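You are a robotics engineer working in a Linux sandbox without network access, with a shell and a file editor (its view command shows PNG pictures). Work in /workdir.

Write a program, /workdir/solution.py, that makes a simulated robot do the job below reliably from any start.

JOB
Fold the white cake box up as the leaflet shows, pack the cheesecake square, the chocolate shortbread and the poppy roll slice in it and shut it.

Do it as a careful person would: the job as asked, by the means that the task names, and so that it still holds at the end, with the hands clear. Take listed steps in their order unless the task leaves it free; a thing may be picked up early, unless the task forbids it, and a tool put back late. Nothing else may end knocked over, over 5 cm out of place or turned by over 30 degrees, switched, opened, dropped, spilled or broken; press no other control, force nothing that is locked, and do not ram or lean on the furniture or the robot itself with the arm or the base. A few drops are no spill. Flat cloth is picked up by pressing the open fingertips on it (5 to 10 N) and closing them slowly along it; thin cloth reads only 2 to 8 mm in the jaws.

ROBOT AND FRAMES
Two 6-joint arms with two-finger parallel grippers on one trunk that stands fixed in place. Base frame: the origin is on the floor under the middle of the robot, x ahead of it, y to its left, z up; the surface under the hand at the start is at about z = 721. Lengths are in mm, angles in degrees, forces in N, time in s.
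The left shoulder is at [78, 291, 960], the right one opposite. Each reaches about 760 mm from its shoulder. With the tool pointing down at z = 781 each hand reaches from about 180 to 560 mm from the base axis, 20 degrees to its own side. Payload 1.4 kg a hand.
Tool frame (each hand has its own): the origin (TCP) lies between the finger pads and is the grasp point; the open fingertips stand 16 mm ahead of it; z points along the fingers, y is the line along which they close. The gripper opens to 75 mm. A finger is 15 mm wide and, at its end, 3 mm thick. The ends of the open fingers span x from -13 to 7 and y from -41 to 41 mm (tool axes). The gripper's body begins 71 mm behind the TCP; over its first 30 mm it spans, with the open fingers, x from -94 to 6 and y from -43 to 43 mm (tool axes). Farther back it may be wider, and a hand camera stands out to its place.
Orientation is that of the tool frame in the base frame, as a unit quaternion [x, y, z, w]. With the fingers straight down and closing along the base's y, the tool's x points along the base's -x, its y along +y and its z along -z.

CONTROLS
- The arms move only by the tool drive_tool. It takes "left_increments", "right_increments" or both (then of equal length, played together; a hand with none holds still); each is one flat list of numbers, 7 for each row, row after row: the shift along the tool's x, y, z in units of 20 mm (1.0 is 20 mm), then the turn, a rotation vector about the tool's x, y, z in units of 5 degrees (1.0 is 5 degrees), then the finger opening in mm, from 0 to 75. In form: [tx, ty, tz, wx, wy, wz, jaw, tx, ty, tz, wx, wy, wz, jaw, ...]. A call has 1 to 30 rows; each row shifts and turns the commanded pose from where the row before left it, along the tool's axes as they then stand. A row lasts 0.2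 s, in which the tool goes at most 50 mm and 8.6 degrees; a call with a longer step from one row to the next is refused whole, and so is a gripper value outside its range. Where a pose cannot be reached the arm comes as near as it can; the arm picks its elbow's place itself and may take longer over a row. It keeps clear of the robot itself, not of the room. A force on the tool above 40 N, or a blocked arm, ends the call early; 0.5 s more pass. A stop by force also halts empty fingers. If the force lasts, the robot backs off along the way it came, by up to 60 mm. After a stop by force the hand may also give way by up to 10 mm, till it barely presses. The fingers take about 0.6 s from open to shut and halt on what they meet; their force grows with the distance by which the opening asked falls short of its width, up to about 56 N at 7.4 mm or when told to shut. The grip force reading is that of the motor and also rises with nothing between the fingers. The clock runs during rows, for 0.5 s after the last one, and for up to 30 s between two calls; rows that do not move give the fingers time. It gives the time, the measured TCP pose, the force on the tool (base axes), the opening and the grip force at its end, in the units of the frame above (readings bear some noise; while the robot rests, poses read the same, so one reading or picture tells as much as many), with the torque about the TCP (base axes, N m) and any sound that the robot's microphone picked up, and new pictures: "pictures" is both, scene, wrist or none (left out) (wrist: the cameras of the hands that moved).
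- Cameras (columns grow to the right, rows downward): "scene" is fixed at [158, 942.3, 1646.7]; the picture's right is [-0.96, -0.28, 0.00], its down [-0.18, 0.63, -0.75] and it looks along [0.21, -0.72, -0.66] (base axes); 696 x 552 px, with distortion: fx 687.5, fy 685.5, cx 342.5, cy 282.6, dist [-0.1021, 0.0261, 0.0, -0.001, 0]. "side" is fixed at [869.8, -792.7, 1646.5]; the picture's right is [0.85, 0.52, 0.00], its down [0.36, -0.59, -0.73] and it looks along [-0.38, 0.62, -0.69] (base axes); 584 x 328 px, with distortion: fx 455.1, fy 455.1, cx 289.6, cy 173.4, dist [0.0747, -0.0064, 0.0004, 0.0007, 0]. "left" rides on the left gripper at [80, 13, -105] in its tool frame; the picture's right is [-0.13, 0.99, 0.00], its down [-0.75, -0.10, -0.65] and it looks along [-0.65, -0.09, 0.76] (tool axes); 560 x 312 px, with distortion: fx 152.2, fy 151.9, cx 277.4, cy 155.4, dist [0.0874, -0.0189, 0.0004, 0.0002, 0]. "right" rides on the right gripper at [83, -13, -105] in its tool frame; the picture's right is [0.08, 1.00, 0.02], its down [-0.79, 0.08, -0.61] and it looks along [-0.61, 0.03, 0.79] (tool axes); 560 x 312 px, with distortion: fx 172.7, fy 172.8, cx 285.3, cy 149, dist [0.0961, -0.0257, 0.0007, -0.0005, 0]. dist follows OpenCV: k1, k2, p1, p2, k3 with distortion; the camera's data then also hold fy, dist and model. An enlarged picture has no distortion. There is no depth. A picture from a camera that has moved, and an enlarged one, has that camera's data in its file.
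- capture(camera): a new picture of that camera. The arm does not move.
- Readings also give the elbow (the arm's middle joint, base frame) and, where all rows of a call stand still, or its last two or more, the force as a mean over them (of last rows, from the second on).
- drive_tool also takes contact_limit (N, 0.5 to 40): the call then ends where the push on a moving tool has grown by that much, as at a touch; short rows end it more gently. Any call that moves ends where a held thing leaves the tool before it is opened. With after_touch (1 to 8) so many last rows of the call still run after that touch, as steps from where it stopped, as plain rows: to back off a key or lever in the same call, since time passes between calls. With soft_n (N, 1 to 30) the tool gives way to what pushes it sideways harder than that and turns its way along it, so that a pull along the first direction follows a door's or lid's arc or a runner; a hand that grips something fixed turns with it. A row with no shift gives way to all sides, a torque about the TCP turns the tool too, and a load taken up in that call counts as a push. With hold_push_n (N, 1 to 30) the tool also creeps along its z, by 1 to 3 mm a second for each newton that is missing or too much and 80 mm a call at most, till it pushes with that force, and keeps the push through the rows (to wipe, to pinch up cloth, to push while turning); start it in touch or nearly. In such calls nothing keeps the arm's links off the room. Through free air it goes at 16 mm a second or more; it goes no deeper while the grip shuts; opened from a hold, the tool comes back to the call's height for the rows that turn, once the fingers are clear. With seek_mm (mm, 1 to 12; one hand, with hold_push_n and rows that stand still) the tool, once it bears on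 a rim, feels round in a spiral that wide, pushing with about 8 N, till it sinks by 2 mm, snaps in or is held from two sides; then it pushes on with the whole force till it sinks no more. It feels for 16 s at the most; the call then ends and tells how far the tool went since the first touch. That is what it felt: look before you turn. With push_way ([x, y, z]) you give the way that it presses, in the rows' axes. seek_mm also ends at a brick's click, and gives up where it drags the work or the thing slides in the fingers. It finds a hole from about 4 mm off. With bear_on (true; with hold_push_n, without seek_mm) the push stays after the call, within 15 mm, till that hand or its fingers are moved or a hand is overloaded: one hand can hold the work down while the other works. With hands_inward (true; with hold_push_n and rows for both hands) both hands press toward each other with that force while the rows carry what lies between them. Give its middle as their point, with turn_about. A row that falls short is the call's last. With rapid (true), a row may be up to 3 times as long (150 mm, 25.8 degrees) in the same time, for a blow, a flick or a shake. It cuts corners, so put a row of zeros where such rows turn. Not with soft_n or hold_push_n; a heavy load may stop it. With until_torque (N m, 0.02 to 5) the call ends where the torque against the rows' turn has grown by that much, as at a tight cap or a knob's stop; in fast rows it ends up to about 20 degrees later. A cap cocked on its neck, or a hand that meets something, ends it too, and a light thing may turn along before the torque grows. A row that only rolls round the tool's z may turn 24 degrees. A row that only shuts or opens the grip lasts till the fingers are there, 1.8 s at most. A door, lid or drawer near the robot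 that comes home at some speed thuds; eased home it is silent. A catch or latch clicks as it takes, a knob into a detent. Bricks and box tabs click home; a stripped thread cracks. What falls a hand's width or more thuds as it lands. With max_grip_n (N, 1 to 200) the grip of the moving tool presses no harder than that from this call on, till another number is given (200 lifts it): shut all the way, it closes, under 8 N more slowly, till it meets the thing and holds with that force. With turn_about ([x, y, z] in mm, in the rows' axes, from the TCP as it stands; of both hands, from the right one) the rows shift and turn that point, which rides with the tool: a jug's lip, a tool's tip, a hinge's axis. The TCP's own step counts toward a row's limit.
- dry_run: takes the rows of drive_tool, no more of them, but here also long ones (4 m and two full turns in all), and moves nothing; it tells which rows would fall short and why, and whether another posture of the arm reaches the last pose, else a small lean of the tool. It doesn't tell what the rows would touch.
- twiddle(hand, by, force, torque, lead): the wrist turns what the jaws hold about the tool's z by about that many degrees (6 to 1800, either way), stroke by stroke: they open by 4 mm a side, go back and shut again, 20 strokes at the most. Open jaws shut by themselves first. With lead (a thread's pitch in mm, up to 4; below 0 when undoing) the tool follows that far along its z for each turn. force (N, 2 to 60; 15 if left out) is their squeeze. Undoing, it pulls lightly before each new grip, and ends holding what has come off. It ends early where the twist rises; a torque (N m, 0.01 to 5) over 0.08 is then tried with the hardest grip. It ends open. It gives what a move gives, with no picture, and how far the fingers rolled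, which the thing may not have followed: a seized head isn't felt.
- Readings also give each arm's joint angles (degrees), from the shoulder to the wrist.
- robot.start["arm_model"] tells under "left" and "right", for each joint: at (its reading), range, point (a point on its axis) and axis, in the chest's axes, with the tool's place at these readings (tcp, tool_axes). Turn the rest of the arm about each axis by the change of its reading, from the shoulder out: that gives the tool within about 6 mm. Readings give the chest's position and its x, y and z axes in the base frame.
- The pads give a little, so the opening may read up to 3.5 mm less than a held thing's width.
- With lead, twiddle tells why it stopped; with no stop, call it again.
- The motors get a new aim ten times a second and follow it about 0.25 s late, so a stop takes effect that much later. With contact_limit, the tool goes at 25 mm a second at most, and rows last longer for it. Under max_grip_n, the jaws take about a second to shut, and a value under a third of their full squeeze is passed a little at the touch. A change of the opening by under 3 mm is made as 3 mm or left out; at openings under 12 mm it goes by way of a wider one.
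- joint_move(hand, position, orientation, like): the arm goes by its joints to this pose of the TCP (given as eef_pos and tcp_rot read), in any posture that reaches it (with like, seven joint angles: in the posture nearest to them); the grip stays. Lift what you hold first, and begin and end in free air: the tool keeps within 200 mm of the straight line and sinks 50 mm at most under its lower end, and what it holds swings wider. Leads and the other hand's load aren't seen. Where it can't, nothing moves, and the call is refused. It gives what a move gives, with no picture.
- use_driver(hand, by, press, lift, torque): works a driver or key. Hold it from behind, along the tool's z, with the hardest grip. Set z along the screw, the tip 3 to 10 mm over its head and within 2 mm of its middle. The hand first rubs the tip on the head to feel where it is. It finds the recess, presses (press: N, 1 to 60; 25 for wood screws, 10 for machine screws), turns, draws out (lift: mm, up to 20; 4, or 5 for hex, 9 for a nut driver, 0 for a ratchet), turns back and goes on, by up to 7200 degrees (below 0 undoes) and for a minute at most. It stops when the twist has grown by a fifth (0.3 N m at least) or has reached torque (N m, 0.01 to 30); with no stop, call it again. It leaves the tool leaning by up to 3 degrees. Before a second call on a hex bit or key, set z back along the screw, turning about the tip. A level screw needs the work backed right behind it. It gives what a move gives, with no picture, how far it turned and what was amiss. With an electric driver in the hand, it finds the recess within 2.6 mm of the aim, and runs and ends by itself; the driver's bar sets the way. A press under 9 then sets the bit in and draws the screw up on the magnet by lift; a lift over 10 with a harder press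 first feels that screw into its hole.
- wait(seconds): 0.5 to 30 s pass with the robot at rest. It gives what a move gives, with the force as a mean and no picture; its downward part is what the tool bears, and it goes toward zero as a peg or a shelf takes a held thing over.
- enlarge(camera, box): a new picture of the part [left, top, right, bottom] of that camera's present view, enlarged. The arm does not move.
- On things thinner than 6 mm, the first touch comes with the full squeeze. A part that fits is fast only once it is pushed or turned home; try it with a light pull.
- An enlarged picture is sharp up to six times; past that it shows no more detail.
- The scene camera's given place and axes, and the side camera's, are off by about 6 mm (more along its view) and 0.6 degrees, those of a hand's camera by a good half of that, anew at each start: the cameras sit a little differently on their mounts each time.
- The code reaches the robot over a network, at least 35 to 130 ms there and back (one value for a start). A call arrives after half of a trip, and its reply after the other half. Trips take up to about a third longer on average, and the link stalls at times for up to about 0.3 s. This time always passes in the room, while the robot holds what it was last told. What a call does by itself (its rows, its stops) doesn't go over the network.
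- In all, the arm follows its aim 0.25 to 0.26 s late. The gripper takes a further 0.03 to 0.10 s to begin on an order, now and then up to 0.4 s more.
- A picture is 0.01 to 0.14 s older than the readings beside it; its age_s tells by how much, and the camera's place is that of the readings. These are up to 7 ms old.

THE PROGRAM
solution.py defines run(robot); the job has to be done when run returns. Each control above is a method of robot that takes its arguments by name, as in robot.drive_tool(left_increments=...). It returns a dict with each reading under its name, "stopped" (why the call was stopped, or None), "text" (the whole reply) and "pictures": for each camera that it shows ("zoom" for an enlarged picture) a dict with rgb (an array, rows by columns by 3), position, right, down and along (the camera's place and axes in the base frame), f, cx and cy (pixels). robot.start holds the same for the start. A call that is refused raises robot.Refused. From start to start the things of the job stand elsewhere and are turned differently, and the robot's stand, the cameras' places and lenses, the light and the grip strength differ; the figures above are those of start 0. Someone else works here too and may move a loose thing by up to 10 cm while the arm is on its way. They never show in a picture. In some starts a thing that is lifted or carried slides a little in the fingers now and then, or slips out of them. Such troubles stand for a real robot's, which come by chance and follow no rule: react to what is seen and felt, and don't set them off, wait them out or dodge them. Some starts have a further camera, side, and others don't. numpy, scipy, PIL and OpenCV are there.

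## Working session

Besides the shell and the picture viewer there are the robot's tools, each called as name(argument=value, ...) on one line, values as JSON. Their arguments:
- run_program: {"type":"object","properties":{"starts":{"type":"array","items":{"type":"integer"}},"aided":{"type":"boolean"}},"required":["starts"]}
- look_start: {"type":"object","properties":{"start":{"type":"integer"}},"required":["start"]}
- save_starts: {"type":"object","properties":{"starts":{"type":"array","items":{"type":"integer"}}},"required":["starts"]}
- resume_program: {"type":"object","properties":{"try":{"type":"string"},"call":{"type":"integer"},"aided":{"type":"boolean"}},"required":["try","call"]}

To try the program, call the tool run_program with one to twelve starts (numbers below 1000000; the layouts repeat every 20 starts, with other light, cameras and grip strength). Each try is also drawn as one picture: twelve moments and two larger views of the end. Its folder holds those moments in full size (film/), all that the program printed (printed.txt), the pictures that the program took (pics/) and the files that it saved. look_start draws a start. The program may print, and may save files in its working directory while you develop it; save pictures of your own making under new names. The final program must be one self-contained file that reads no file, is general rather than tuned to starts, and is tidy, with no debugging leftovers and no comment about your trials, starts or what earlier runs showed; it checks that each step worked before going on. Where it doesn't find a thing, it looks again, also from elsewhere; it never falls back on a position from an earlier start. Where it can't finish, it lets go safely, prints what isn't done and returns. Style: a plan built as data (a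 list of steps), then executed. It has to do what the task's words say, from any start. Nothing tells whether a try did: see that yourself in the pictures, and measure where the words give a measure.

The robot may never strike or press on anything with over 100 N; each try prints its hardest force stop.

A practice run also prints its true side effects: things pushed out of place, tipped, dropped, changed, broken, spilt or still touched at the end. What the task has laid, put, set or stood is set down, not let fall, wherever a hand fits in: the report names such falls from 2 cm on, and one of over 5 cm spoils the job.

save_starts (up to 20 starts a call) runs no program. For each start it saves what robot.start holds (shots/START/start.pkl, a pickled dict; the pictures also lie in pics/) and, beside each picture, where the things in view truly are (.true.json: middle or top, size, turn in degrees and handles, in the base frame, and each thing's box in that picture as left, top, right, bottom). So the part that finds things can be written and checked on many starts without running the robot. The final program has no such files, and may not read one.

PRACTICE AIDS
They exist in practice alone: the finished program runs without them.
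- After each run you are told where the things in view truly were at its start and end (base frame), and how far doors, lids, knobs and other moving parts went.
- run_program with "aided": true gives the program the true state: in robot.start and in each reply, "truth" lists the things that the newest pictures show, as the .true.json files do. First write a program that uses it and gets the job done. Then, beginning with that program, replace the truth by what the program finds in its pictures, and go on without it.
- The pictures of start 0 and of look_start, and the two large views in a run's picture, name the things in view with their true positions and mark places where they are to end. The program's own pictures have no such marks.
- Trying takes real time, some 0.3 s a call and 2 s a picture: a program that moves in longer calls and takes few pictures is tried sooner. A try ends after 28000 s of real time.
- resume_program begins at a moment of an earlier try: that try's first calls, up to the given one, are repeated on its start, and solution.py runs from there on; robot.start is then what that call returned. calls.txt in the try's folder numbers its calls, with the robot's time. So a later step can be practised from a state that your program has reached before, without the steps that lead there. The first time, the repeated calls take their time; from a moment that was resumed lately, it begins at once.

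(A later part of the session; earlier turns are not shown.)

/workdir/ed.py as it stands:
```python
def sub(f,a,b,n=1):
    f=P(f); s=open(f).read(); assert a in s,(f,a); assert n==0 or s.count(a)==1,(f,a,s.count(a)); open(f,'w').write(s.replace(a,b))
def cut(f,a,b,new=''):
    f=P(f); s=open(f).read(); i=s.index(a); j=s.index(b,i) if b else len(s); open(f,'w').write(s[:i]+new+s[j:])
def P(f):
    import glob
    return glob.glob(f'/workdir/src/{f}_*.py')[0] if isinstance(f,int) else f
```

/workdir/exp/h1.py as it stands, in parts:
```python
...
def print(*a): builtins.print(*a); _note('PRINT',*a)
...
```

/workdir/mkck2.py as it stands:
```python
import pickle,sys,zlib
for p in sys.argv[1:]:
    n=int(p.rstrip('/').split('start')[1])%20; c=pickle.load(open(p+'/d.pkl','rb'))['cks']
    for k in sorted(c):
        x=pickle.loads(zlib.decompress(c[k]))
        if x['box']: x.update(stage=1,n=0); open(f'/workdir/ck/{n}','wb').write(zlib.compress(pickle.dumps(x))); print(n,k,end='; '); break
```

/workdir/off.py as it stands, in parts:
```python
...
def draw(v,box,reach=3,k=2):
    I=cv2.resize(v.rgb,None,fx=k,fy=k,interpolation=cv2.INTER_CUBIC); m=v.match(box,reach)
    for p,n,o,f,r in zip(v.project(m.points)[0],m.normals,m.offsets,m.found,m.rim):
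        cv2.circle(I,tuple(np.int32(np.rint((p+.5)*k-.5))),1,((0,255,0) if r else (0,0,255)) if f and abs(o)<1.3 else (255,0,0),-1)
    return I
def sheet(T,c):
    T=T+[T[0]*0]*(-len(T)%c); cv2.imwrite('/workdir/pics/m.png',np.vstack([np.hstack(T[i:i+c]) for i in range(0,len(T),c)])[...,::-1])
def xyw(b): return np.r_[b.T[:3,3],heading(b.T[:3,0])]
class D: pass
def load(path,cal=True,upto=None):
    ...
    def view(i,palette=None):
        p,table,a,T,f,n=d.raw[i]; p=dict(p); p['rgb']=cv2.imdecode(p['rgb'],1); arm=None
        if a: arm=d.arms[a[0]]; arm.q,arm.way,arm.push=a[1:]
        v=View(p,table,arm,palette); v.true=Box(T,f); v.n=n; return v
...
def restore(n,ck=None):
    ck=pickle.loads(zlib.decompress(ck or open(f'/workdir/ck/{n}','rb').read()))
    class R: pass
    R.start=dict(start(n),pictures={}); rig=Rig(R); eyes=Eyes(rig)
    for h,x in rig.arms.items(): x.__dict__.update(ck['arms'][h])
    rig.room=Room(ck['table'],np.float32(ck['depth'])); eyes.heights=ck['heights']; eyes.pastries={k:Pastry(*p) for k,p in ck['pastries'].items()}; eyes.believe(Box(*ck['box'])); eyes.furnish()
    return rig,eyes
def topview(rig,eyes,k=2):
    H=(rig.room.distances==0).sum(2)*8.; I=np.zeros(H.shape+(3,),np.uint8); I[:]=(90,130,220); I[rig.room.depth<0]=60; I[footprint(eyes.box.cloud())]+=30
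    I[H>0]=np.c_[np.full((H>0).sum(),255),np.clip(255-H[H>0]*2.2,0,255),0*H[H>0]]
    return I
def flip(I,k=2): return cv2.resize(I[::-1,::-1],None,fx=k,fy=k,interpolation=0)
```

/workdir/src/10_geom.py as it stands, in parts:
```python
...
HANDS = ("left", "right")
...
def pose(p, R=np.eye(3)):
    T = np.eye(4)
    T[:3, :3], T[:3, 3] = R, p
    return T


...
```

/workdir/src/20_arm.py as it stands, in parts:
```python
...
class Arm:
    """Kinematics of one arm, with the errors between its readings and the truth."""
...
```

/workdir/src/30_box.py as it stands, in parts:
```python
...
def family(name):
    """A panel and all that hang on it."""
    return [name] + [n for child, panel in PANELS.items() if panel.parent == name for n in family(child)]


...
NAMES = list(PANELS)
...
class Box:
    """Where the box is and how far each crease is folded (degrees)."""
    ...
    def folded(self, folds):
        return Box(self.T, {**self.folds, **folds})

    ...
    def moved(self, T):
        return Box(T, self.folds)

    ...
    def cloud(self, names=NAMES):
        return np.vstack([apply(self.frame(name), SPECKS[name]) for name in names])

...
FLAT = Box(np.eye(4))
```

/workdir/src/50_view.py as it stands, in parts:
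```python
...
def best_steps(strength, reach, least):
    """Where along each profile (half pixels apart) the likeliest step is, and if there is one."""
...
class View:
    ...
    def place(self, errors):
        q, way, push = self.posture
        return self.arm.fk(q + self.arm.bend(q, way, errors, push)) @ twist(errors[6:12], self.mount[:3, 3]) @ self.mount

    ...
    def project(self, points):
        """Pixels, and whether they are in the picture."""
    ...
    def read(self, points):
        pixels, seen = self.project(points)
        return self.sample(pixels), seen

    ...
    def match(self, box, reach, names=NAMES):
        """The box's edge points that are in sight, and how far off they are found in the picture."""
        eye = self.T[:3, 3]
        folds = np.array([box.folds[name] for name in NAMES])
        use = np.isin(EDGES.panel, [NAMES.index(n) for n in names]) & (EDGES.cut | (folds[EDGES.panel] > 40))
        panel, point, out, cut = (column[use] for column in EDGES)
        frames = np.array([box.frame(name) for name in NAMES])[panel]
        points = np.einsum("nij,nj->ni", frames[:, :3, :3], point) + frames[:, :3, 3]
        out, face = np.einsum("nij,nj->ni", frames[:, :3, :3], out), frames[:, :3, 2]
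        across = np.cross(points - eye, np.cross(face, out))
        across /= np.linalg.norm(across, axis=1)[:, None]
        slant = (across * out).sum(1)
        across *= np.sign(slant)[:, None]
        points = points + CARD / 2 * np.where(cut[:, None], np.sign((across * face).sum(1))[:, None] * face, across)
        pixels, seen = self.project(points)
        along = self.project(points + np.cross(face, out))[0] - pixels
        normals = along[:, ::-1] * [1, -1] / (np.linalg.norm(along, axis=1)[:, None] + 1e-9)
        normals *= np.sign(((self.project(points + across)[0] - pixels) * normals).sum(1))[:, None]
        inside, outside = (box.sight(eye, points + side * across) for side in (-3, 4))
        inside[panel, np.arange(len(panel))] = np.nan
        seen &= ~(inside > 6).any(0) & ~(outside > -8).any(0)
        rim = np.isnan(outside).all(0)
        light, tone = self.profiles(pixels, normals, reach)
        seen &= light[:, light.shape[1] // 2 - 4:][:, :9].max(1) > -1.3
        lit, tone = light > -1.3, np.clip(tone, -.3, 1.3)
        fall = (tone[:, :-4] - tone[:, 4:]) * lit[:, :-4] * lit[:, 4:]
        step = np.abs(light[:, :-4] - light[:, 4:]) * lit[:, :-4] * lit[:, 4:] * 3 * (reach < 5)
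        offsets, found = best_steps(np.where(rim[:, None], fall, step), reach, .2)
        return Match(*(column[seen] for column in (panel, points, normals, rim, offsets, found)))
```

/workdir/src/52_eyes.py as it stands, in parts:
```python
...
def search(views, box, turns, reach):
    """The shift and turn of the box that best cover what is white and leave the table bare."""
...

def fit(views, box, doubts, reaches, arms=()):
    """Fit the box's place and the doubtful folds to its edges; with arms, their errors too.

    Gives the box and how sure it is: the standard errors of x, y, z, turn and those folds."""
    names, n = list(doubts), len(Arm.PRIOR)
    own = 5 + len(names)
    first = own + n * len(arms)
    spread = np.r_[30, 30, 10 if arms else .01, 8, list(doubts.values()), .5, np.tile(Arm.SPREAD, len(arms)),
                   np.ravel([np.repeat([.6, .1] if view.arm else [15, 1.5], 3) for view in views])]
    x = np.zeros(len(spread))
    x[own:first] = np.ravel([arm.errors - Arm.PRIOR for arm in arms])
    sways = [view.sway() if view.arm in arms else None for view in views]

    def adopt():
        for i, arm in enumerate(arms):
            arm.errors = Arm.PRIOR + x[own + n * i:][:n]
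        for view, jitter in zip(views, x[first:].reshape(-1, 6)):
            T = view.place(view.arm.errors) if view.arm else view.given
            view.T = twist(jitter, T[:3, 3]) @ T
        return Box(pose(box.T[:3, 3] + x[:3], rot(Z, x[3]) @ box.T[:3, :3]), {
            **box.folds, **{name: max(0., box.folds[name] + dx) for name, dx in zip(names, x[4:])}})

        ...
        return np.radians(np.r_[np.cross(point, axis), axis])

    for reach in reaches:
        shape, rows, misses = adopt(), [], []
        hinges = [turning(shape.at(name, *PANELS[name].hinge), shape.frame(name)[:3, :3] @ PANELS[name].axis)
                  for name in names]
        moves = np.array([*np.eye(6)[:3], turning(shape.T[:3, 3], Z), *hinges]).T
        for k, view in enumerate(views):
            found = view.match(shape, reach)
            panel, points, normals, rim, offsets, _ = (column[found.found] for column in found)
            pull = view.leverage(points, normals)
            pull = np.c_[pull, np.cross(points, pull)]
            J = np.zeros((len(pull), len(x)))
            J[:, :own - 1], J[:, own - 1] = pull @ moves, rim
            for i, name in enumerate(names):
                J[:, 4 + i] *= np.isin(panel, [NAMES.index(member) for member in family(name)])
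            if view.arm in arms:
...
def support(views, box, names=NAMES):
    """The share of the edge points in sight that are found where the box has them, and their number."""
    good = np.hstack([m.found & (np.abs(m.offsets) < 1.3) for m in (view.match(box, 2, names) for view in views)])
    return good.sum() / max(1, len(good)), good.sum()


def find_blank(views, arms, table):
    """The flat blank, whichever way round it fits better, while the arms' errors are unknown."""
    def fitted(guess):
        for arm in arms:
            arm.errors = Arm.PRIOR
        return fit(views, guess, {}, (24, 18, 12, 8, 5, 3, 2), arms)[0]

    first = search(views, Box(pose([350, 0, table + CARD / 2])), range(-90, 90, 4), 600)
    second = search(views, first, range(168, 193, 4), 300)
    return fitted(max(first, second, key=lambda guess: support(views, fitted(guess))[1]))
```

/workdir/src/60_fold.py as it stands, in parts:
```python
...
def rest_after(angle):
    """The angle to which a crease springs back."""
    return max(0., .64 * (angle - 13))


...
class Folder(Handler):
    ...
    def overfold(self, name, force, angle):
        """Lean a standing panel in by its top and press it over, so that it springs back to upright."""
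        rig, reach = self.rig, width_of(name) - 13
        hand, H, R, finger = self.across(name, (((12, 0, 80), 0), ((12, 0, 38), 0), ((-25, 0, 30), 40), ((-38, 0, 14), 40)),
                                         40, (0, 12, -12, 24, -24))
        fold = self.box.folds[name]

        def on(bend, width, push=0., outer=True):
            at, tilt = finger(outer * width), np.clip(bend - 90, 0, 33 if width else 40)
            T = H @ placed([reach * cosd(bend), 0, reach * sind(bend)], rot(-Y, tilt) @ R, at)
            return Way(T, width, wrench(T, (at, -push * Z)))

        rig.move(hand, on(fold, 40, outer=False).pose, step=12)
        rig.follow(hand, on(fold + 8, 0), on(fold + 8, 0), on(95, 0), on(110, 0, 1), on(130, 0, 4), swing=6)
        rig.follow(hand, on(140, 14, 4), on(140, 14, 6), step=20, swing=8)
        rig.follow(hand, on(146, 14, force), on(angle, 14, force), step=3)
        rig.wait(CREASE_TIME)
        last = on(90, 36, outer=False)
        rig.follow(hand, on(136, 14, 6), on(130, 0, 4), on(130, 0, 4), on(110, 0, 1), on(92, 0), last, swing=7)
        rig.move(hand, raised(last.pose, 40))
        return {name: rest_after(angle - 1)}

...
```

View /workdir/pics/m.png

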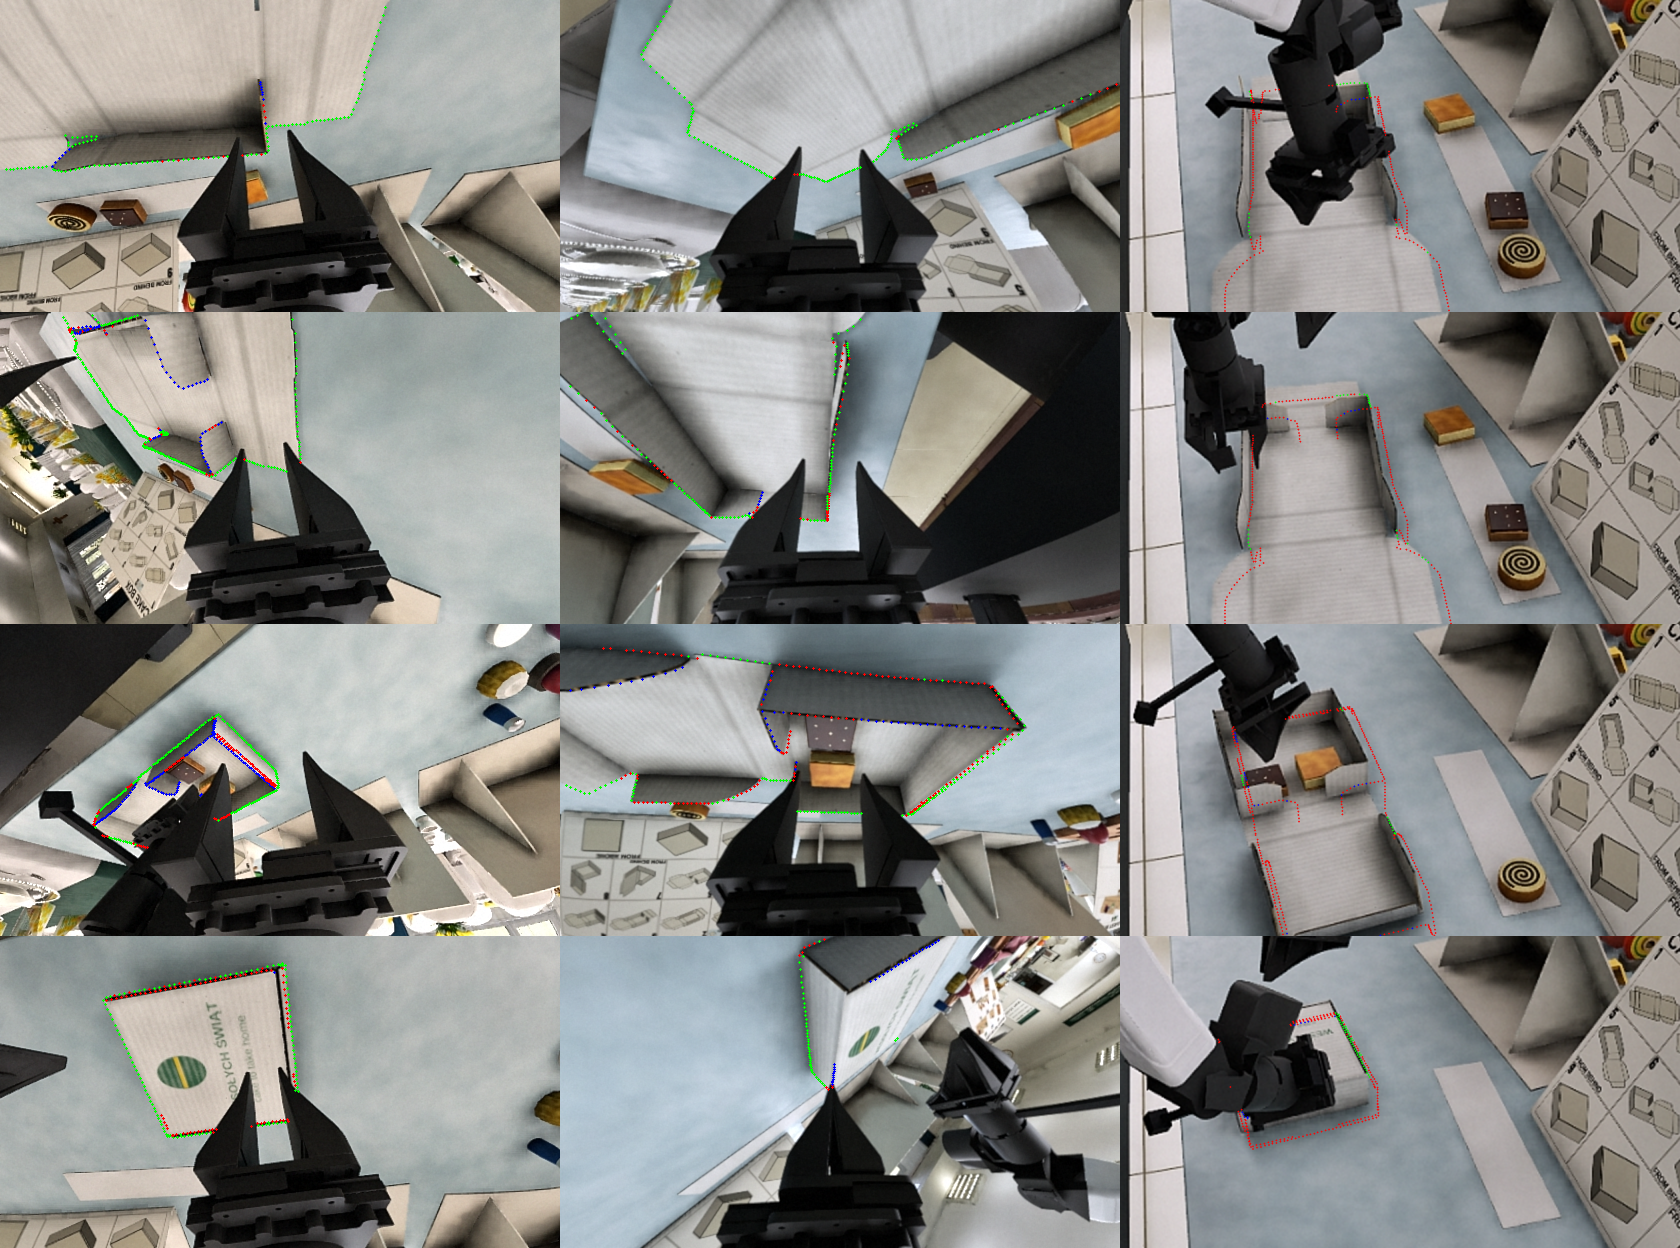

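```bash
cd /workdir && cat > t.py <<'EOF'
exec(open('/workdir/ed.py').read())
sub(50,'''        seen &= light[:, light.shape[1] // 2 - 4:][:, :9].max(1) > -1.3
        lit, tone = light > -1.3, np.clip(tone, -.3, 1.3)
        fall = (tone[:, :-4] - tone[:, 4:]) * lit[:, :-4] * lit[:, 4:]
        step = np.abs(light[:, :-4] - light[:, 4:]) * lit[:, :-4] * lit[:, 4:] * 3 * (reach < 5)
        offsets, found = best_steps(np.where(rim[:, None], fall, step), reach, .2)
''','''        seen &= light[:, light.shape[1] // 2 - 4:][:, :9].max(1) > -1.1
        darker, tone = np.minimum(light[:, :-4], light[:, 4:]), np.clip(tone, -.3, 1.3)
        fall = (tone[:, :-4] - tone[:, 4:]) * (darker > -1.3)
        rise = (light[:, 4:] - light[:, :-4]) * (darker > -1.7)
        shaded = face[:, 2:] * np.sign(((eye - points) * face).sum(1))[:, None] < .7
        strength = np.where(rim[:, None], fall + 1.5 * shaded * rise, 3 * np.abs(rise) * (reach < 5))
        offsets, found = best_steps(strength, reach, .2)
''')
sub(52,"def fit(views, box, doubts, reaches, arms=()):","def fit(views, box, doubts, reaches, arms=(), panels=NAMES):")
sub(52,"[.6, .1] if view.arm else [15, 1.5], 3)","[15, 1.5] if arms and not view.arm else [.6, .1], 3)")
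sub(52,"view.match(shape, reach)","view.match(shape, reach, panels)")
sub(52,"max(0., box.folds[name] + dx)","box.folds[name] + dx")
sub(52,"def find_blank(",'''def credit(views, box, names=NAMES, reach=2):
    """Edge points found near where the box has them, less half of those that are missed."""
    return sum((1.5 * m.found * np.exp(-(1.5 * m.offsets / reach) ** 2) - .5).sum()
               for m in (view.match(box, reach, names) for view in views))


def track(views, guess, changed):
    """The box in some pictures, from a guess at it in which some folds are all but unknown."""
    steady = [name for name in NAMES if not any(name in family(other) for other in changed)]

    def refined(box):
        box = fit(views, box, {}, (14, 9, 6, 4, 3), panels=steady)[0]
        for name in changed:
            angles = box.folds[name] + np.arange(-100, 101, 4)
            box = max((box.folded({name: angle}) for angle in angles[(angles > -14) & (angles < 125)]), key=lambda shape: (
                credit(views, shape, family(name), 3) - abs(shape.folds[name] - guess.folds[name]) ** .5))
        return fit(views, box, {name: 3. if name in changed else .7 for name in NAMES[1:]}, (3, 2, 2))[0]

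    found = [refined(guess)]
    if support(views, found[0])[0] < .7:
        found.append(refined(search(views, guess, range(-40, 41, 4), 170)))
    return max(found, key=partial(credit, views))


def find_blank(''')
EOF
python3 t.py; cat > tr.py <<'EOF'
from off import *
AB=dict(zip(NAMES,'base fw wt iw bw lid fl sF feF beF wF sN feN beN wN'.split()))
def prep(run):
    d=load(glob.glob(f'runs/{run}')[0],True,0); n0=d.looks[0][0][0]; S=[d.view(i) for i in range(n0)]
    cam=lambda v:v.arm.name if v.arm else v.rgb.shape
    d.pal={c:np.median([v.palette for v in S if cam(v)==c],0) for c in map(cam,S)}
    fit(S,Box(*d.looks[0][1:3]),{},(18,12,8,5,3,2),list(d.arms.values())); d.sc={cam(v):v.T for v in S if not v.arm}
    for h in HANDS: d.arms[h].errors=d.errors[h]
    def views(ids):
        V=[]
        for i in ids:
            a=d.raw[i][2]; c=a[0] if a else S[0].rgb.shape; v=d.view(i,d.pal[c]); V.append(v)
            if not a: v.T=v.given=d.sc[c]
        t=V[-1].true
        return V,t.moved(d.G@pose(t.T[:3,3]*[1,1,0],t.T[:3,:3]))
    d.get=views; d.S=S
    return d
def one(run):
    d=prep(run); folds=FLAT.folds; o=run+': '; E=[]; Sh=[]; t0=time.process_time()
    for ids,T,f,ex,n in d.looks:
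        V,t=d.get(ids); b=track(V,Box(T,folds).folded(ex or {}),list(ex or {})); folds=b.folds
        e=(xyw(b)-xyw(t))[[0,1,3]]; E.append(e); s=support(V,b); Sh.append(s[0])
        w=(str(e) if (abs(e)>[2.5,2.5,1.5]).any() else '')+''.join('%s%+d'%(AB[k],b.folds[k]-t.folds[k]) for k in NAMES if abs(b.folds[k]-t.folds[k])>(4 if k in (ex or {}) else 7))
        if w or s[0]<.55: o+='#%d(%.2f)%s '%(n,s[0],w)
    return o[:700]+f' | mean {np.mean(E,0)} sd {np.std(E,0)} share {np.percentile(Sh,[0,10,50])*100} cpu {(time.process_time()-t0)/len(E):.1f}'
if __name__=='__main__':
    from multiprocessing import Pool
    cv2.setNumThreads(1)
    for s in Pool(2).imap(one,[p[5:] for a in sys.argv[1:] for p in sorted(glob.glob(f'runs/{a}'))]): print(s,flush=True)
EOF
export OMP_NUM_THREADS=1 OPENBLAS_NUM_THREADS=1; python3 tr.py '056_start3[45789]'
```

```text
056_start34: #141(0.73)feF+9beF+10 #145(0.75)feF+9beF+9 #154(0.75)feF+9beF+9 #159(0.78)feF+9beF+9 #174(0.79)feF+9beF+9 #178(0.77)feF+9beF+9 #192(0.77)feF+9beF+9 #196(0.75)feF+8beF+8 #211(0.75)feF+9beF+8 #215(0.75)feF+9beF+8 #225(0.76)feF+8beF+8 #229(0.76)feF+8beF+8 #239(0.70)feF+8beF+8 #243(0.74)feF+8beF+8 #252(0.74)feF+8beF+8 #258(0.73)feF+8beF+8 #273(0.78)beF+8 #278(0.80)beF+7 #293(0.84)beF+7 #298(0.74)beF+7 #321(0.76)wt+13beF+7 #326(0.75)wt+13 #340(0.83)wt+13 #345(0.87)wt+12 #354(0.85)wt+12 #359(0.83)wt+12 #373(0.86)wt+12 #378(0.84)wt+12 #387(0.84)wt+12 #392(0.82)wt+12 #403(0.55)wt+11bw+100lid-6 #409(0.55)wt+11bw+98lid-8 #414(0.57)wt+11bw+98lid-8 #425(0.78)wt+10 #431(0.78)wt+10 #436(0.74) | mean [-0.7  0.2  0.5] sd [0.6 1.  0.3] share [55.2 73.2 76.5] cpu 0.2
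056_start35: #122(0.80)feF+9beF+9 #127(0.74)[-2.  -5.4 -0.3]feF+9beF+9 #142(0.74)[-1.8 -7.8 -0. ]feF+8beF+9sN-4 #146(0.73)[-1.8 -5.9  0.1]feF+8beF+9 #161(0.68)[-0.8 -6.  -0.4]feF+8beF+9sN-7 #165(0.67)[ 0.1 -5.2 -0.4]feF+8beF+9sN-7 #175(0.70)[ 0.1 -4.5 -0.7]feF+8beF+9 #179(0.74)[ 0.4 -4.8 -0.7]feF+7beF+9 #189(0.70)[-1.2 -6.1 -0.1]feF+7beF+9feN+10beN+7 #195(0.75)feF+7beF+9feN+9beN+8 #209(0.75)feF+7beF+9feN+9beN+8 #214(0.72)feF+7beF+8feN+10beN+8 #229(0.79)feF+7beF+8beN+8 #234(0.73)beF+8beN+8 #257(0.72)[ 0.7  3.4 -0.5]iw-23feF+10beF+8beN+9 #262(0.75)iw-23feF+10beF+8beN+8 #276(0.82)iw-23feF+10beN+8 #281(0.79)iw-23feF+10beN+8 #296(0.84)iw-23feF+10 #301(0.72)iw-23feF+10 #312(0.54)iw-23feF+10 #325(0 | mean [ 0.1 -0.6 -0.4] sd [1.  2.3 0.3] share [54.1 70.2 81.2] cpu 0.3
056_start37: #142(0.85)[ 1.  -3.2 -0.2]feF+11beF+10 #146(0.87)feF+11beF+10 #155(0.78)feF+11beF+10 #160(0.82)feF+11beF+10 #173(0.83)feF+11beF+11 #177(0.83)feF+11beF+11 #190(0.84)feF+11beF+11sN-4 #194(0.80)feF+11beF+11 #209(0.79)feF+11beF+11 #214(0.79)feF+11beF+11 #224(0.85)feF+11beF+11 #229(0.82)feF+11beF+12 #238(0.68)[-3.5 -4.2  0.1]feF+11beF+12 #243(0.78)[-0.1 -2.6 -0.2]feF+11beF+12 #253(0.76)[-0.2 -4.9  0.2]feF+10beF+12feN+7 #258(0.63)feF+11beF+13feN+7 #273(0.76)beF+13feN+7 #278(0.79)beF+13feN+7 #292(0.83)beF+12 #297(0.79)beF+12 #326(0.79)iw-32beF+13 #331(0.75)iw-32beF+13 #345(0.82)iw-32 #350(0.78)iw-32 #365(0.86)iw-32 #370(0.81)iw-32 #379(0.82)iw-33 #383(0.85)iw-33 #392(0.83)iw-33 #397(0. | mean [ 0.8 -0.2  0. ] sd [0.9 1.4 0.3] share [62.8 75.9 83.7] cpu 0.2
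056_start38: #120(0.63)[-1.9 -2.9 -0.6]sF-4feF+8beF+9 #124(0.66)feF+8beF+9 #133(0.81)[ 0.8 -2.8 -0.1]feF+7beF+9 #138(0.79)[-0.7 -4.5 -0.1]feF+7beF+9 #151(0.80)[-0.1 -4.  -0.6]feF+7beF+9sN-4 #155(0.78)[-0.4 -3.9 -0.6]feF+7beF+9 #169(0.80)[ 0.9 -5.5 -0.6]feF+7beF+9 #173(0.76)[ 0.3 -4.9 -0.4]feF+7beF+9 #183(0.85)[ 1.2 -5.  -0.7]beF+9 #187(0.84)[ 1.3 -4.1 -0.7]beF+8 #197(0.75)[-0.1 -5.2 -0.3]beF+8feN+10beN+7 #202(0.74)beF+8feN+10beN+7 #216(0.82)beF+8feN+10beN+7 #221(0.80)beF+8feN+10beN+7 #235(0.85)beF+7beN+7 #240(0.79)beF+7beN+7 #263(0.76)beF+7beN+7 #268(0.73)[ 2.9 -1.  -0.6]beF+7beN+8 #282(0.85)beN+8 #287(0.88)beN+7 #332(0.56)[ 3.8  0.6 -1. ] #345(0.75)[ 3.1  0.3 -0.9] #359(0.84)[ 1.4 -3.  -0.2 | mean [ 0.4 -0.9 -0.5] sd [1.1 2.  0.3] share [56.  69.9 81.9] cpu 0.3
056_start39: #131(0.89)feF+8beF+8 #135(0.88)feF+8beF+9 #144(0.89)feF+8beF+9 #148(0.83)[ 0.3 -3.3 -0.2]feF+8beF+9 #161(0.86)feF+8beF+8 #166(0.85)feF+8beF+8 #179(0.87)feF+8beF+8 #183(0.87)[ 1.1 -3.2 -0.3]feF+8beF+8 #196(0.87)feF+8beF+9 #200(0.85)feF+8beF+9 #210(0.78)feF+8beF+9 #214(0.74)feF+8beF+9 #224(0.77)feF+8beF+9feN+8beN+7 #229(0.78)feF+8beF+9feN+8beN+7 #244(0.84)beF+9feN+8beN+7 #249(0.83)beF+9feN+8beN+8 #264(0.83)beF+10beN+7 #269(0.87)beF+10beN+7 #295(0.85)beF+11beN+7 #300(0.83)beF+11beN+7 #309(0.81)beF+11beN+7 #314(0.77)beF+11beN+7 #328(0.86)beN+7 #333(0.86)beN+7 #588(0.83)[-0.5  2.6 -0.3] #631(0.69)[-1.1  3.   0. ] #647(0.83)[-1.1  3.4 -0. ] #670(0.82)[-0.7  3.2  0. ] #710(0.69)lid-5fl | mean [0.4 0.6 0.1] sd [0.8 1.4 0.3] share [68.6 77.2 85.5] cpu 0.2
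```

```bash
cd /workdir && cat > t.py <<'EOF'
exec(open('/workdir/ed.py').read())
cut(52,"def track(","def find_blank(",'''def track(views, last, expected):
    """The box in some pictures, from how it was last seen and the folds that it should have got since."""
    steady = [name for name in NAMES if not any(name in family(other) for other in expected)]
    doubts = {name: 8. if name in expected else .7 for name in NAMES[1:]}

    def scanned(box):
        for name, likeliest in expected.items():
            box = max((box.folded({name: angle}) for angle in range(-12, 125, 4)), key=lambda shape: (
                credit(views, shape, family(name), 3) - abs(shape.folds[name] - likeliest) ** .5))
        return box

    def fits(box):
        box = fit(views, box, {}, (14, 9, 6, 4, 3), panels=steady)[0]
        seeds = [scanned(box)] + [fit(views, shape, dict.fromkeys(expected, 8.), (14, 9, 6))[0]
                                  for shape in (box, last.moved(box.T)) if expected]
        return [fit(views, seed, doubts, (4, 3, 2, 2))[0] for seed in seeds]

    best = max(fits(last.folded(expected)), key=partial(credit, views))
    if support(views, best)[0] < .7:
        best = max(best, *fits(search(views, last.folded(expected), range(-40, 41, 4), 170)), key=partial(credit, views))
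    return best


''')
sub(60,"        return {name: rest_after(angle - 1)}","        return {**dict.fromkeys(family(name), -9), name: rest_after(angle - 1)}")
sub('/workdir/tr.py',"V,t=d.get(ids); b=track(V,Box(T,folds).folded(ex or {}),list(ex or {})); folds=b.folds","""V,t=d.get(ids); ex=dict(ex or {})
        for k in list(ex):
            if 'side' in k and ex[k]>80: ex={**dict.fromkeys(family(k),-9),**ex}
        if 'inner wall' in ex: folds={**folds,**ex}; ex={}
        b=track(V,Box(T,folds),ex); folds=b.folds
        if n in SHOW: PICS.extend([draw(v,b,2,1) for v in V[:2]]+[crop(V[2],b)])""")
sub('/workdir/tr.py',"def one(run):","""SHOW=[]; PICS=[]
def crop(v,b):
    c=np.int32(v.project(b.cloud().mean(0))[0]*2); I=np.pad(draw(v,b,2,2),((400,400),(400,400),(0,0)))
    return cv2.resize(I[c[1]+400-195:c[1]+400+195,c[0]+50:c[0]+750],(560,312),interpolation=cv2.INTER_AREA)
def one(run):""")
EOF
python3 t.py; export OMP_NUM_THREADS=1 OPENBLAS_NUM_THREADS=1; python3 tr.py '056_start3[45789]'
```

```text
056_start34:  | mean [-0.6  0.3  0.5] sd [0.6 0.9 0.3] share [73.1 75.5 83.8] cpu 0.2
056_start35: #127(0.82)[-1.8 -4.8 -0.3] #142(0.82)sN-6 #146(0.79)[-1.5 -4.6  0.1] #161(0.73)[-0.5 -3.8 -0.3]sN-6 #165(0.74)[ 0.3 -2.7 -0.3] #175(0.74)[-0.3 -2.6 -0.6] #189(0.82)[-0.7 -4.  -0.1] #312(0.51) #603(0.88)[-0.  -4.1 -0.9] #624(0.90)[-0.2 -4.  -0.8]  | mean [ 0.1 -0.2 -0.3] sd [0.9 1.6 0.3] share [50.8 74.2 83.1] cpu 0.3
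056_start37: #238(0.73)[-3.5 -2.5  0. ] #408(0.53) #532(0.87)[2.6 0.7 0.3] #577(0.83)[ 1.3 -3.2  0.4] #712(0.74)[ 2.5  1.  -0. ]  | mean [ 0.9 -0.1  0. ] sd [0.9 1.2 0.3] share [53.1 76.9 89.2] cpu 0.2
056_start38: #120(0.72)[-2.6 -3.4 -0.6] #133(0.82)[-0.5 -4.8 -0.1] #138(0.85)[-0.7 -4.1 -0.1] #151(0.88)sN-4 #155(0.84)[-0.5 -3.4 -0.6] #173(0.82)[ 0.6 -3.  -0.4] #263(0.80)[ 2.9  1.  -0.5] #268(0.79)[ 2.6 -0.9 -0.5] #332(0.54)[ 3.4  1.  -1.2]lid+4 #345(0.60)[ 2.8  0.2 -0.8] #359(0.86)[ 1.4 -2.7 -0.2]  | mean [ 0.4 -0.6 -0.5] sd [1.2 1.5 0.3] share [54.2 70.9 87.8] cpu 0.3
056_start39: #148(0.89)[ 0.4 -2.6 -0.1] #214(0.84)[2.6 0.  0.7] #588(0.83)[-0.5  2.5 -0.3] #631(0.69)[-1.  3.  0.] #647(0.83)[-1.  3. -0.] #670(0.82)[-0.7  3.2  0. ] #710(0.70)lid-5fl+4  | mean [0.4 0.7 0.1] sd [0.9 1.2 0.3] share [61.3 80.1 88.6] cpu 0.3
```

```bash
cd /workdir && cat > t.py <<'EOF'
from tr import *
for run,ns in (('056_start35',(127,146,603)),('056_start38',(133,)),('056_start37',(238,))):
  d=prep(run)
  for ids,T,f,ex,n in d.looks:
    if n in ns:
        V,t=d.get(ids); print(n,[((xyw(b)-xyw(t))[[0,1,3]],s[[0,1]]) for v in V for b,s in [fit([v],t,{},(6,4,3,2,2))]])
        b=track(V,t,{})
        if n!=146: PICS.extend([draw(v,b,2,1) for v in V[:2]]+[crop(V[2],b)])
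sheet(PICS,3)
EOF
python3 t.py | sed 's/array//g'
```

```text
127 [(([-2.5,  2. , -0.7]), ([0.7, 0.9])), (([-3. , -4.2, -0. ]), ([1.4, 1.3])), (([-0.7,  1.2, -0.2]), ([2.4, 2.3]))]
146 [(([-2.2,  3.2,  0. ]), ([0.7, 0.9])), (([-4.1, -3.4,  0.6]), ([1.4, 1.4])), (([-0.4,  1.4, -0. ]), ([2.4, 2.2]))]
603 [(([ 1.2,  0.7, -1. ]), ([0.6, 1. ])), (([ 0.2, -3.4, -0.9]), ([1.3, 1. ])), (([-0.9,  2.8, -0.7]), ([2.4, 1.8]))]
133 [(([ 0.4, -1. , -0.1]), ([0.7, 0.8])), (([-1.7, -3.9, -0.1]), ([1.3, 1. ])), (([ 0.9, -1.3, -0. ]), ([2. , 1.7]))]
238 [(([-0.2, -1. , -0.6]), ([0.7, 0.8])), (([-4.2, -2.6,  0.3]), ([1.3, 1.1])), (([ 0.3, -0.8, -0.2]), ([1.8, 1.3]))]
```

View /workdir/pics/m.png

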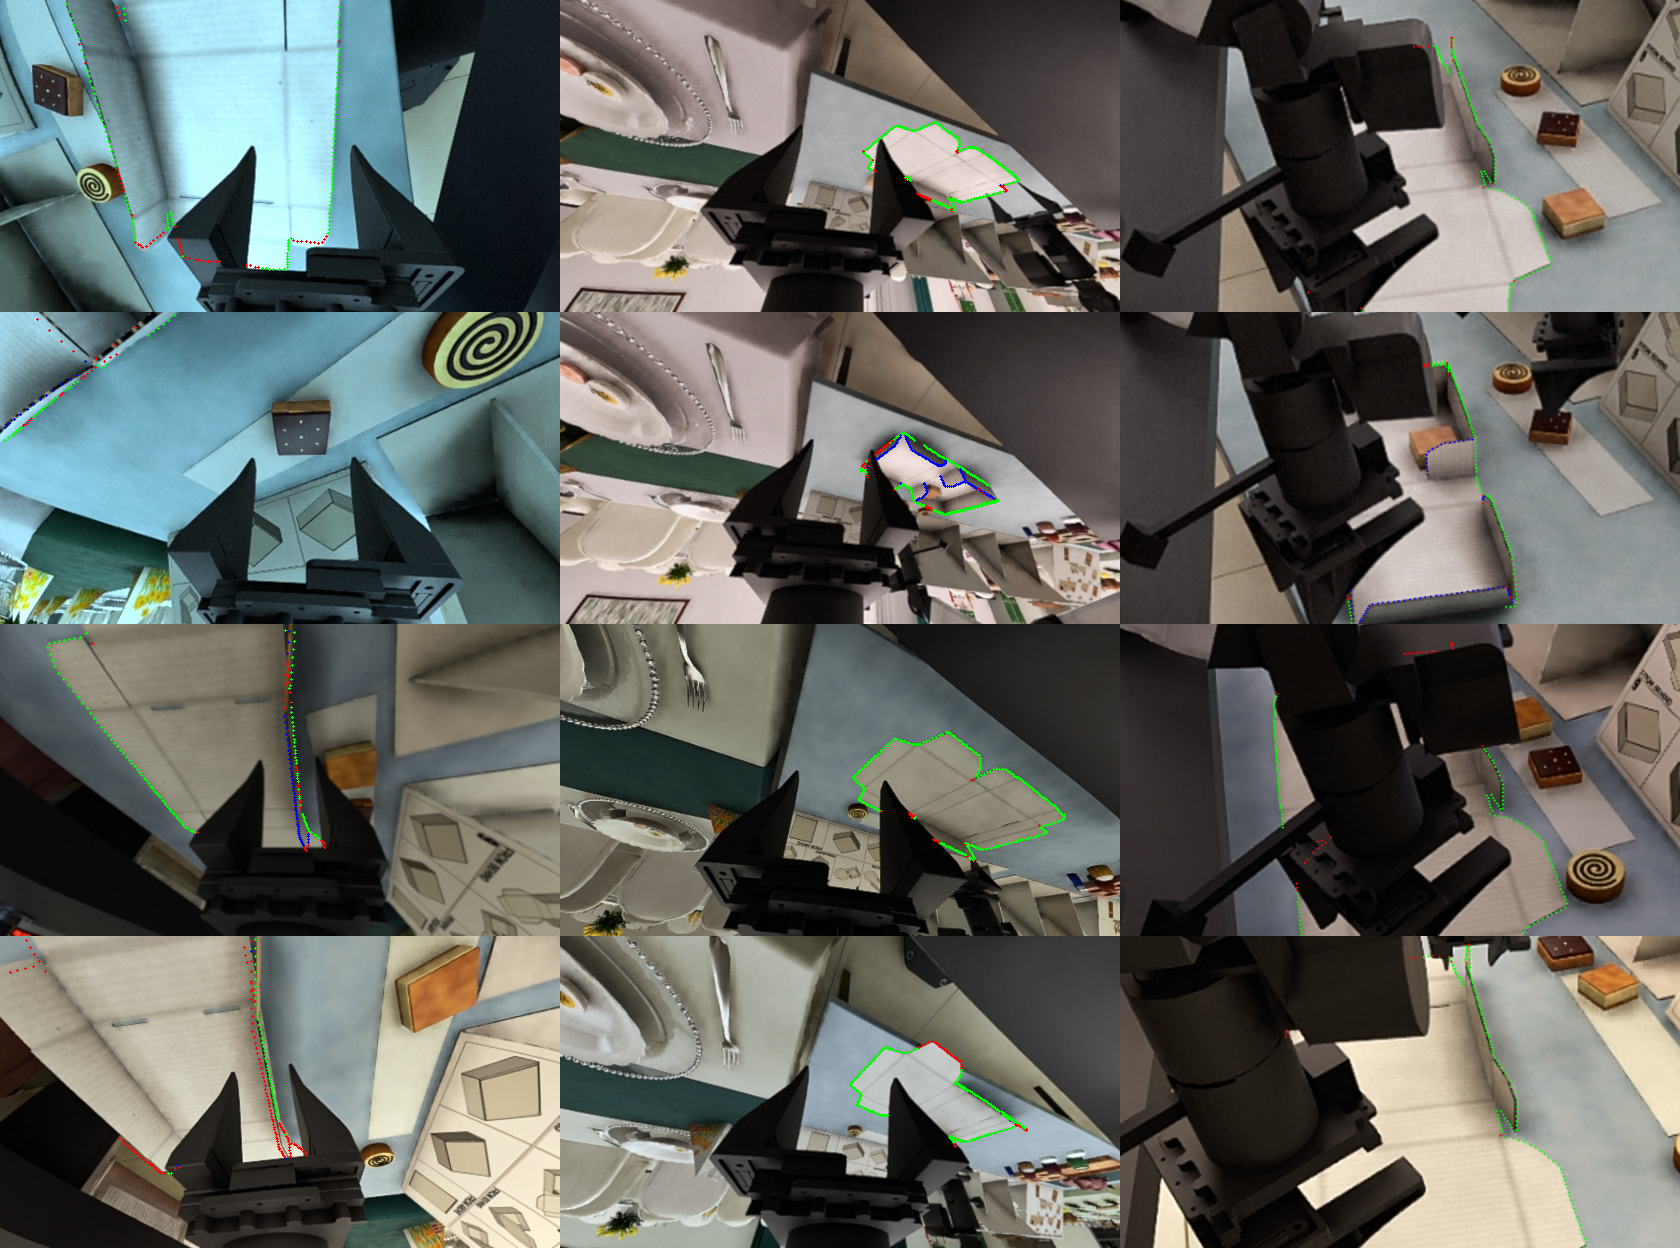

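```bash
cd /workdir && cat > t.py <<'EOF'
exec(open('/workdir/ed.py').read())
sub(52,'''    spread = np.r_[30, 30, 10 if arms else .01, 8, list(doubts.values()), .5, np.tile(Arm.SPREAD, len(arms)),
                   np.ravel([np.repeat([15, 1.5] if arms and not view.arm else [.6, .1], 3) for view in views])]
''','''    spread = np.r_[30, 30, 10 if arms else .01, 8, list(doubts.values()), .5, np.tile(Arm.SPREAD, len(arms)),
                   np.ravel([looseness(view, box, bool(arms)) for view in views])]
''')
sub(52,"def fit(views",'''def looseness(view, box, surveying):
    """By how many millimetres and degrees a camera may be off; a hand is trusted most near the box."""
    if surveying:
        return np.repeat([.6, .1] if view.arm else [15, 1.5], 3)
    distance = np.linalg.norm(box.cloud() - view.T[:3, 3], axis=1).min() if view.arm else 0
    return np.repeat([.7, .12], 3) * np.clip((distance / 170) ** 2, 1, 5)


def fit(views''')
EOF
python3 t.py; export OMP_NUM_THREADS=1 OPENBLAS_NUM_THREADS=1; python3 tr.py '056_start3[45789]'; cat > t.py <<'EOF'
from off import *
T=[]
for n in (14,15,16,17,18,19):
    rig,eyes=restore(n); T.append(flip(topview(rig,eyes),1.5))
sheet(T,3)
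EOF
python3 t.py
```

```text
056_start34:  | mean [-0.5  0.8  0.5] sd [0.7 0.7 0.3] share [73.1 75.2 83.9] cpu 0.2
056_start35: #142(0.86)sN-4 #161(0.78)[ 0.1  2.7 -0.3]sN-7 #165(0.78)sN-7 #175(0.77)[ 0.2  2.9 -0.6] #179(0.78)[ 0.5  2.6 -0.7] #189(0.83)[-0.2  2.5 -0.1] #312(0.48)[ 0.9  2.6 -0.8] #474(0.90)[ 0.3  2.5 -0.3] #513(0.79)[ 2.6 -0.1 -0.9] #680(0.50)  | mean [ 0.3  0.5 -0.4] sd [1.  1.1 0.3] share [48.  76.3 83.4] cpu 0.3
056_start37: #238(0.75)[-4.   0.3  0.1] #408(0.55) #532(0.87)[ 3.  -0.2  0.2] #549(0.87)[ 2.7  0.4 -0.5] #563(0.89)[ 2.7  0.3 -0.3] #712(0.74)[ 3.   1.  -0.1]  | mean [0.9 0.1 0. ] sd [1.1 0.8 0.3] share [54.5 78.7 89.5] cpu 0.2
056_start38: #120(0.72)[-2.5 -3.2 -0.6] #151(0.89)sN-4 #263(0.81)[ 3.   1.  -0.5] #268(0.85)[ 2.6 -0.7 -0.5] #287(0.95)[ 0.9 -2.7 -0.8] #302(0.92)[ 1.4 -2.6  0. ] #307(0.87)[ 3.1 -0.6 -0.1] #332(0.55)[ 3.4  0.9 -1.2]bw-4lid+5 #345(0.59)[ 2.8  0.2 -0.9] #359(0.88)[ 2.9  1.1 -0.3]  | mean [ 1.1 -0.5 -0.5] sd [1.2 1.  0.3] share [55.2 71.1 88.7] cpu 0.2
056_start39: #196(0.94)[ 2.5 -0.  -0.4] #210(0.83)[ 2.5 -0.   0.6] #214(0.85)[3.2 0.5 0.6] #224(0.92)[ 2.7 -0.3  0.1] #309(0.87)[1.4 2.5 0.1] #609(0.90)[1.2 3.1 0.2] #647(0.84)[-1.   2.9 -0. ] #670(0.82)[-0.4  3.  -0. ] #710(0.63)lid-5fl+4  | mean [0.6 0.6 0.1] sd [1.  1.  0.3] share [63.3 79.2 89.6] cpu 0.3
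```

View /workdir/pics/m.png

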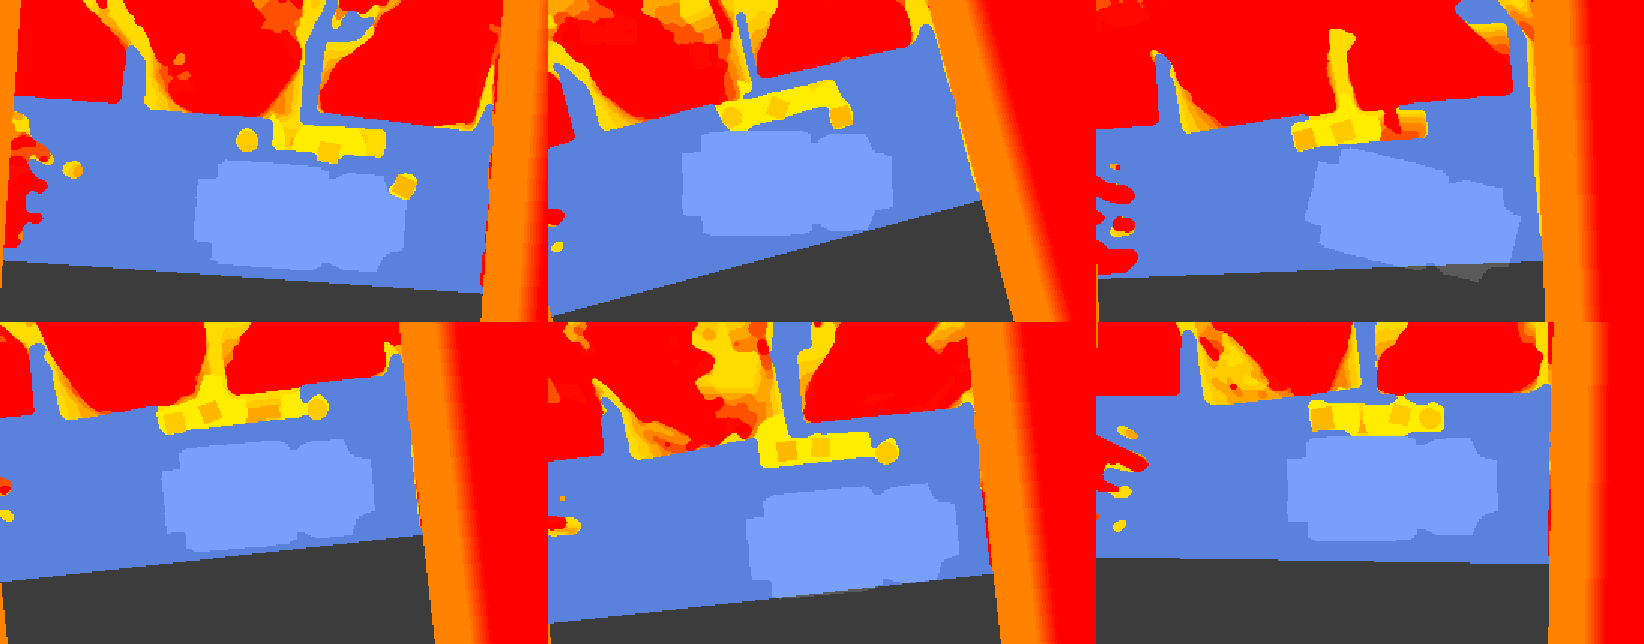

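```bash
cd /workdir
cat > t.py <<'EOF'
from tr import *
for run in ('056_start34','056_start35','056_start37','056_start38','056_start39'):
    d=prep(run); b=Box(*d.looks[0][1:3]); print(run,' '.join('%d'%(100*support([v],b)[0]) for v in d.S))
    for a in d.arms.values(): a.errors=Arm.PRIOR
    for v in d.S[:8]: v.T=v.place(Arm.PRIOR) if v.arm else v.given
    S=[v for v in d.S if v.n<=10][:8]; b=find_blank(S,list(d.arms.values()),721.); print('   ',' '.join('%d'%(100*support([v],b)[0]) for v in S))
EOF
python3 t.py
```

```text
056_start34 92 99 97 78 92 82 97 70 98 96 100 99 97 96 90 92 81 100 98 98 99 100 92 97 99 96 97 93
    92 99 98 78 93 82 97 69
056_start35 96 91 98 85 89 73 99 96 95 97 98 95 97 84 96 98 96 97 78 84 93 96 95 96 93 92 98 88
    96 91 98 86 89 74 99 96
056_start37 97 98 96 99 97 95 97 97 97 95 98 99 96 100 98 97 98 98 96 92 99 97 98 94 98 98 98 99
    97 98 96 99 97 95 97 97
056_start38 95 99 97 75 98 90 97 92 76 79 93 66 62 81 82 98 91 98 83 100 74 76 69 100 88 58 94 95
    95 99 97 75 98 90 97 92
056_start39 98 99 99 99 98 96 99 97 98 93 87 92 99 95 96 94 100 100 91 96 99 97 100 98 96 98 90 100
    98 99 99 99 98 96 98 97
```

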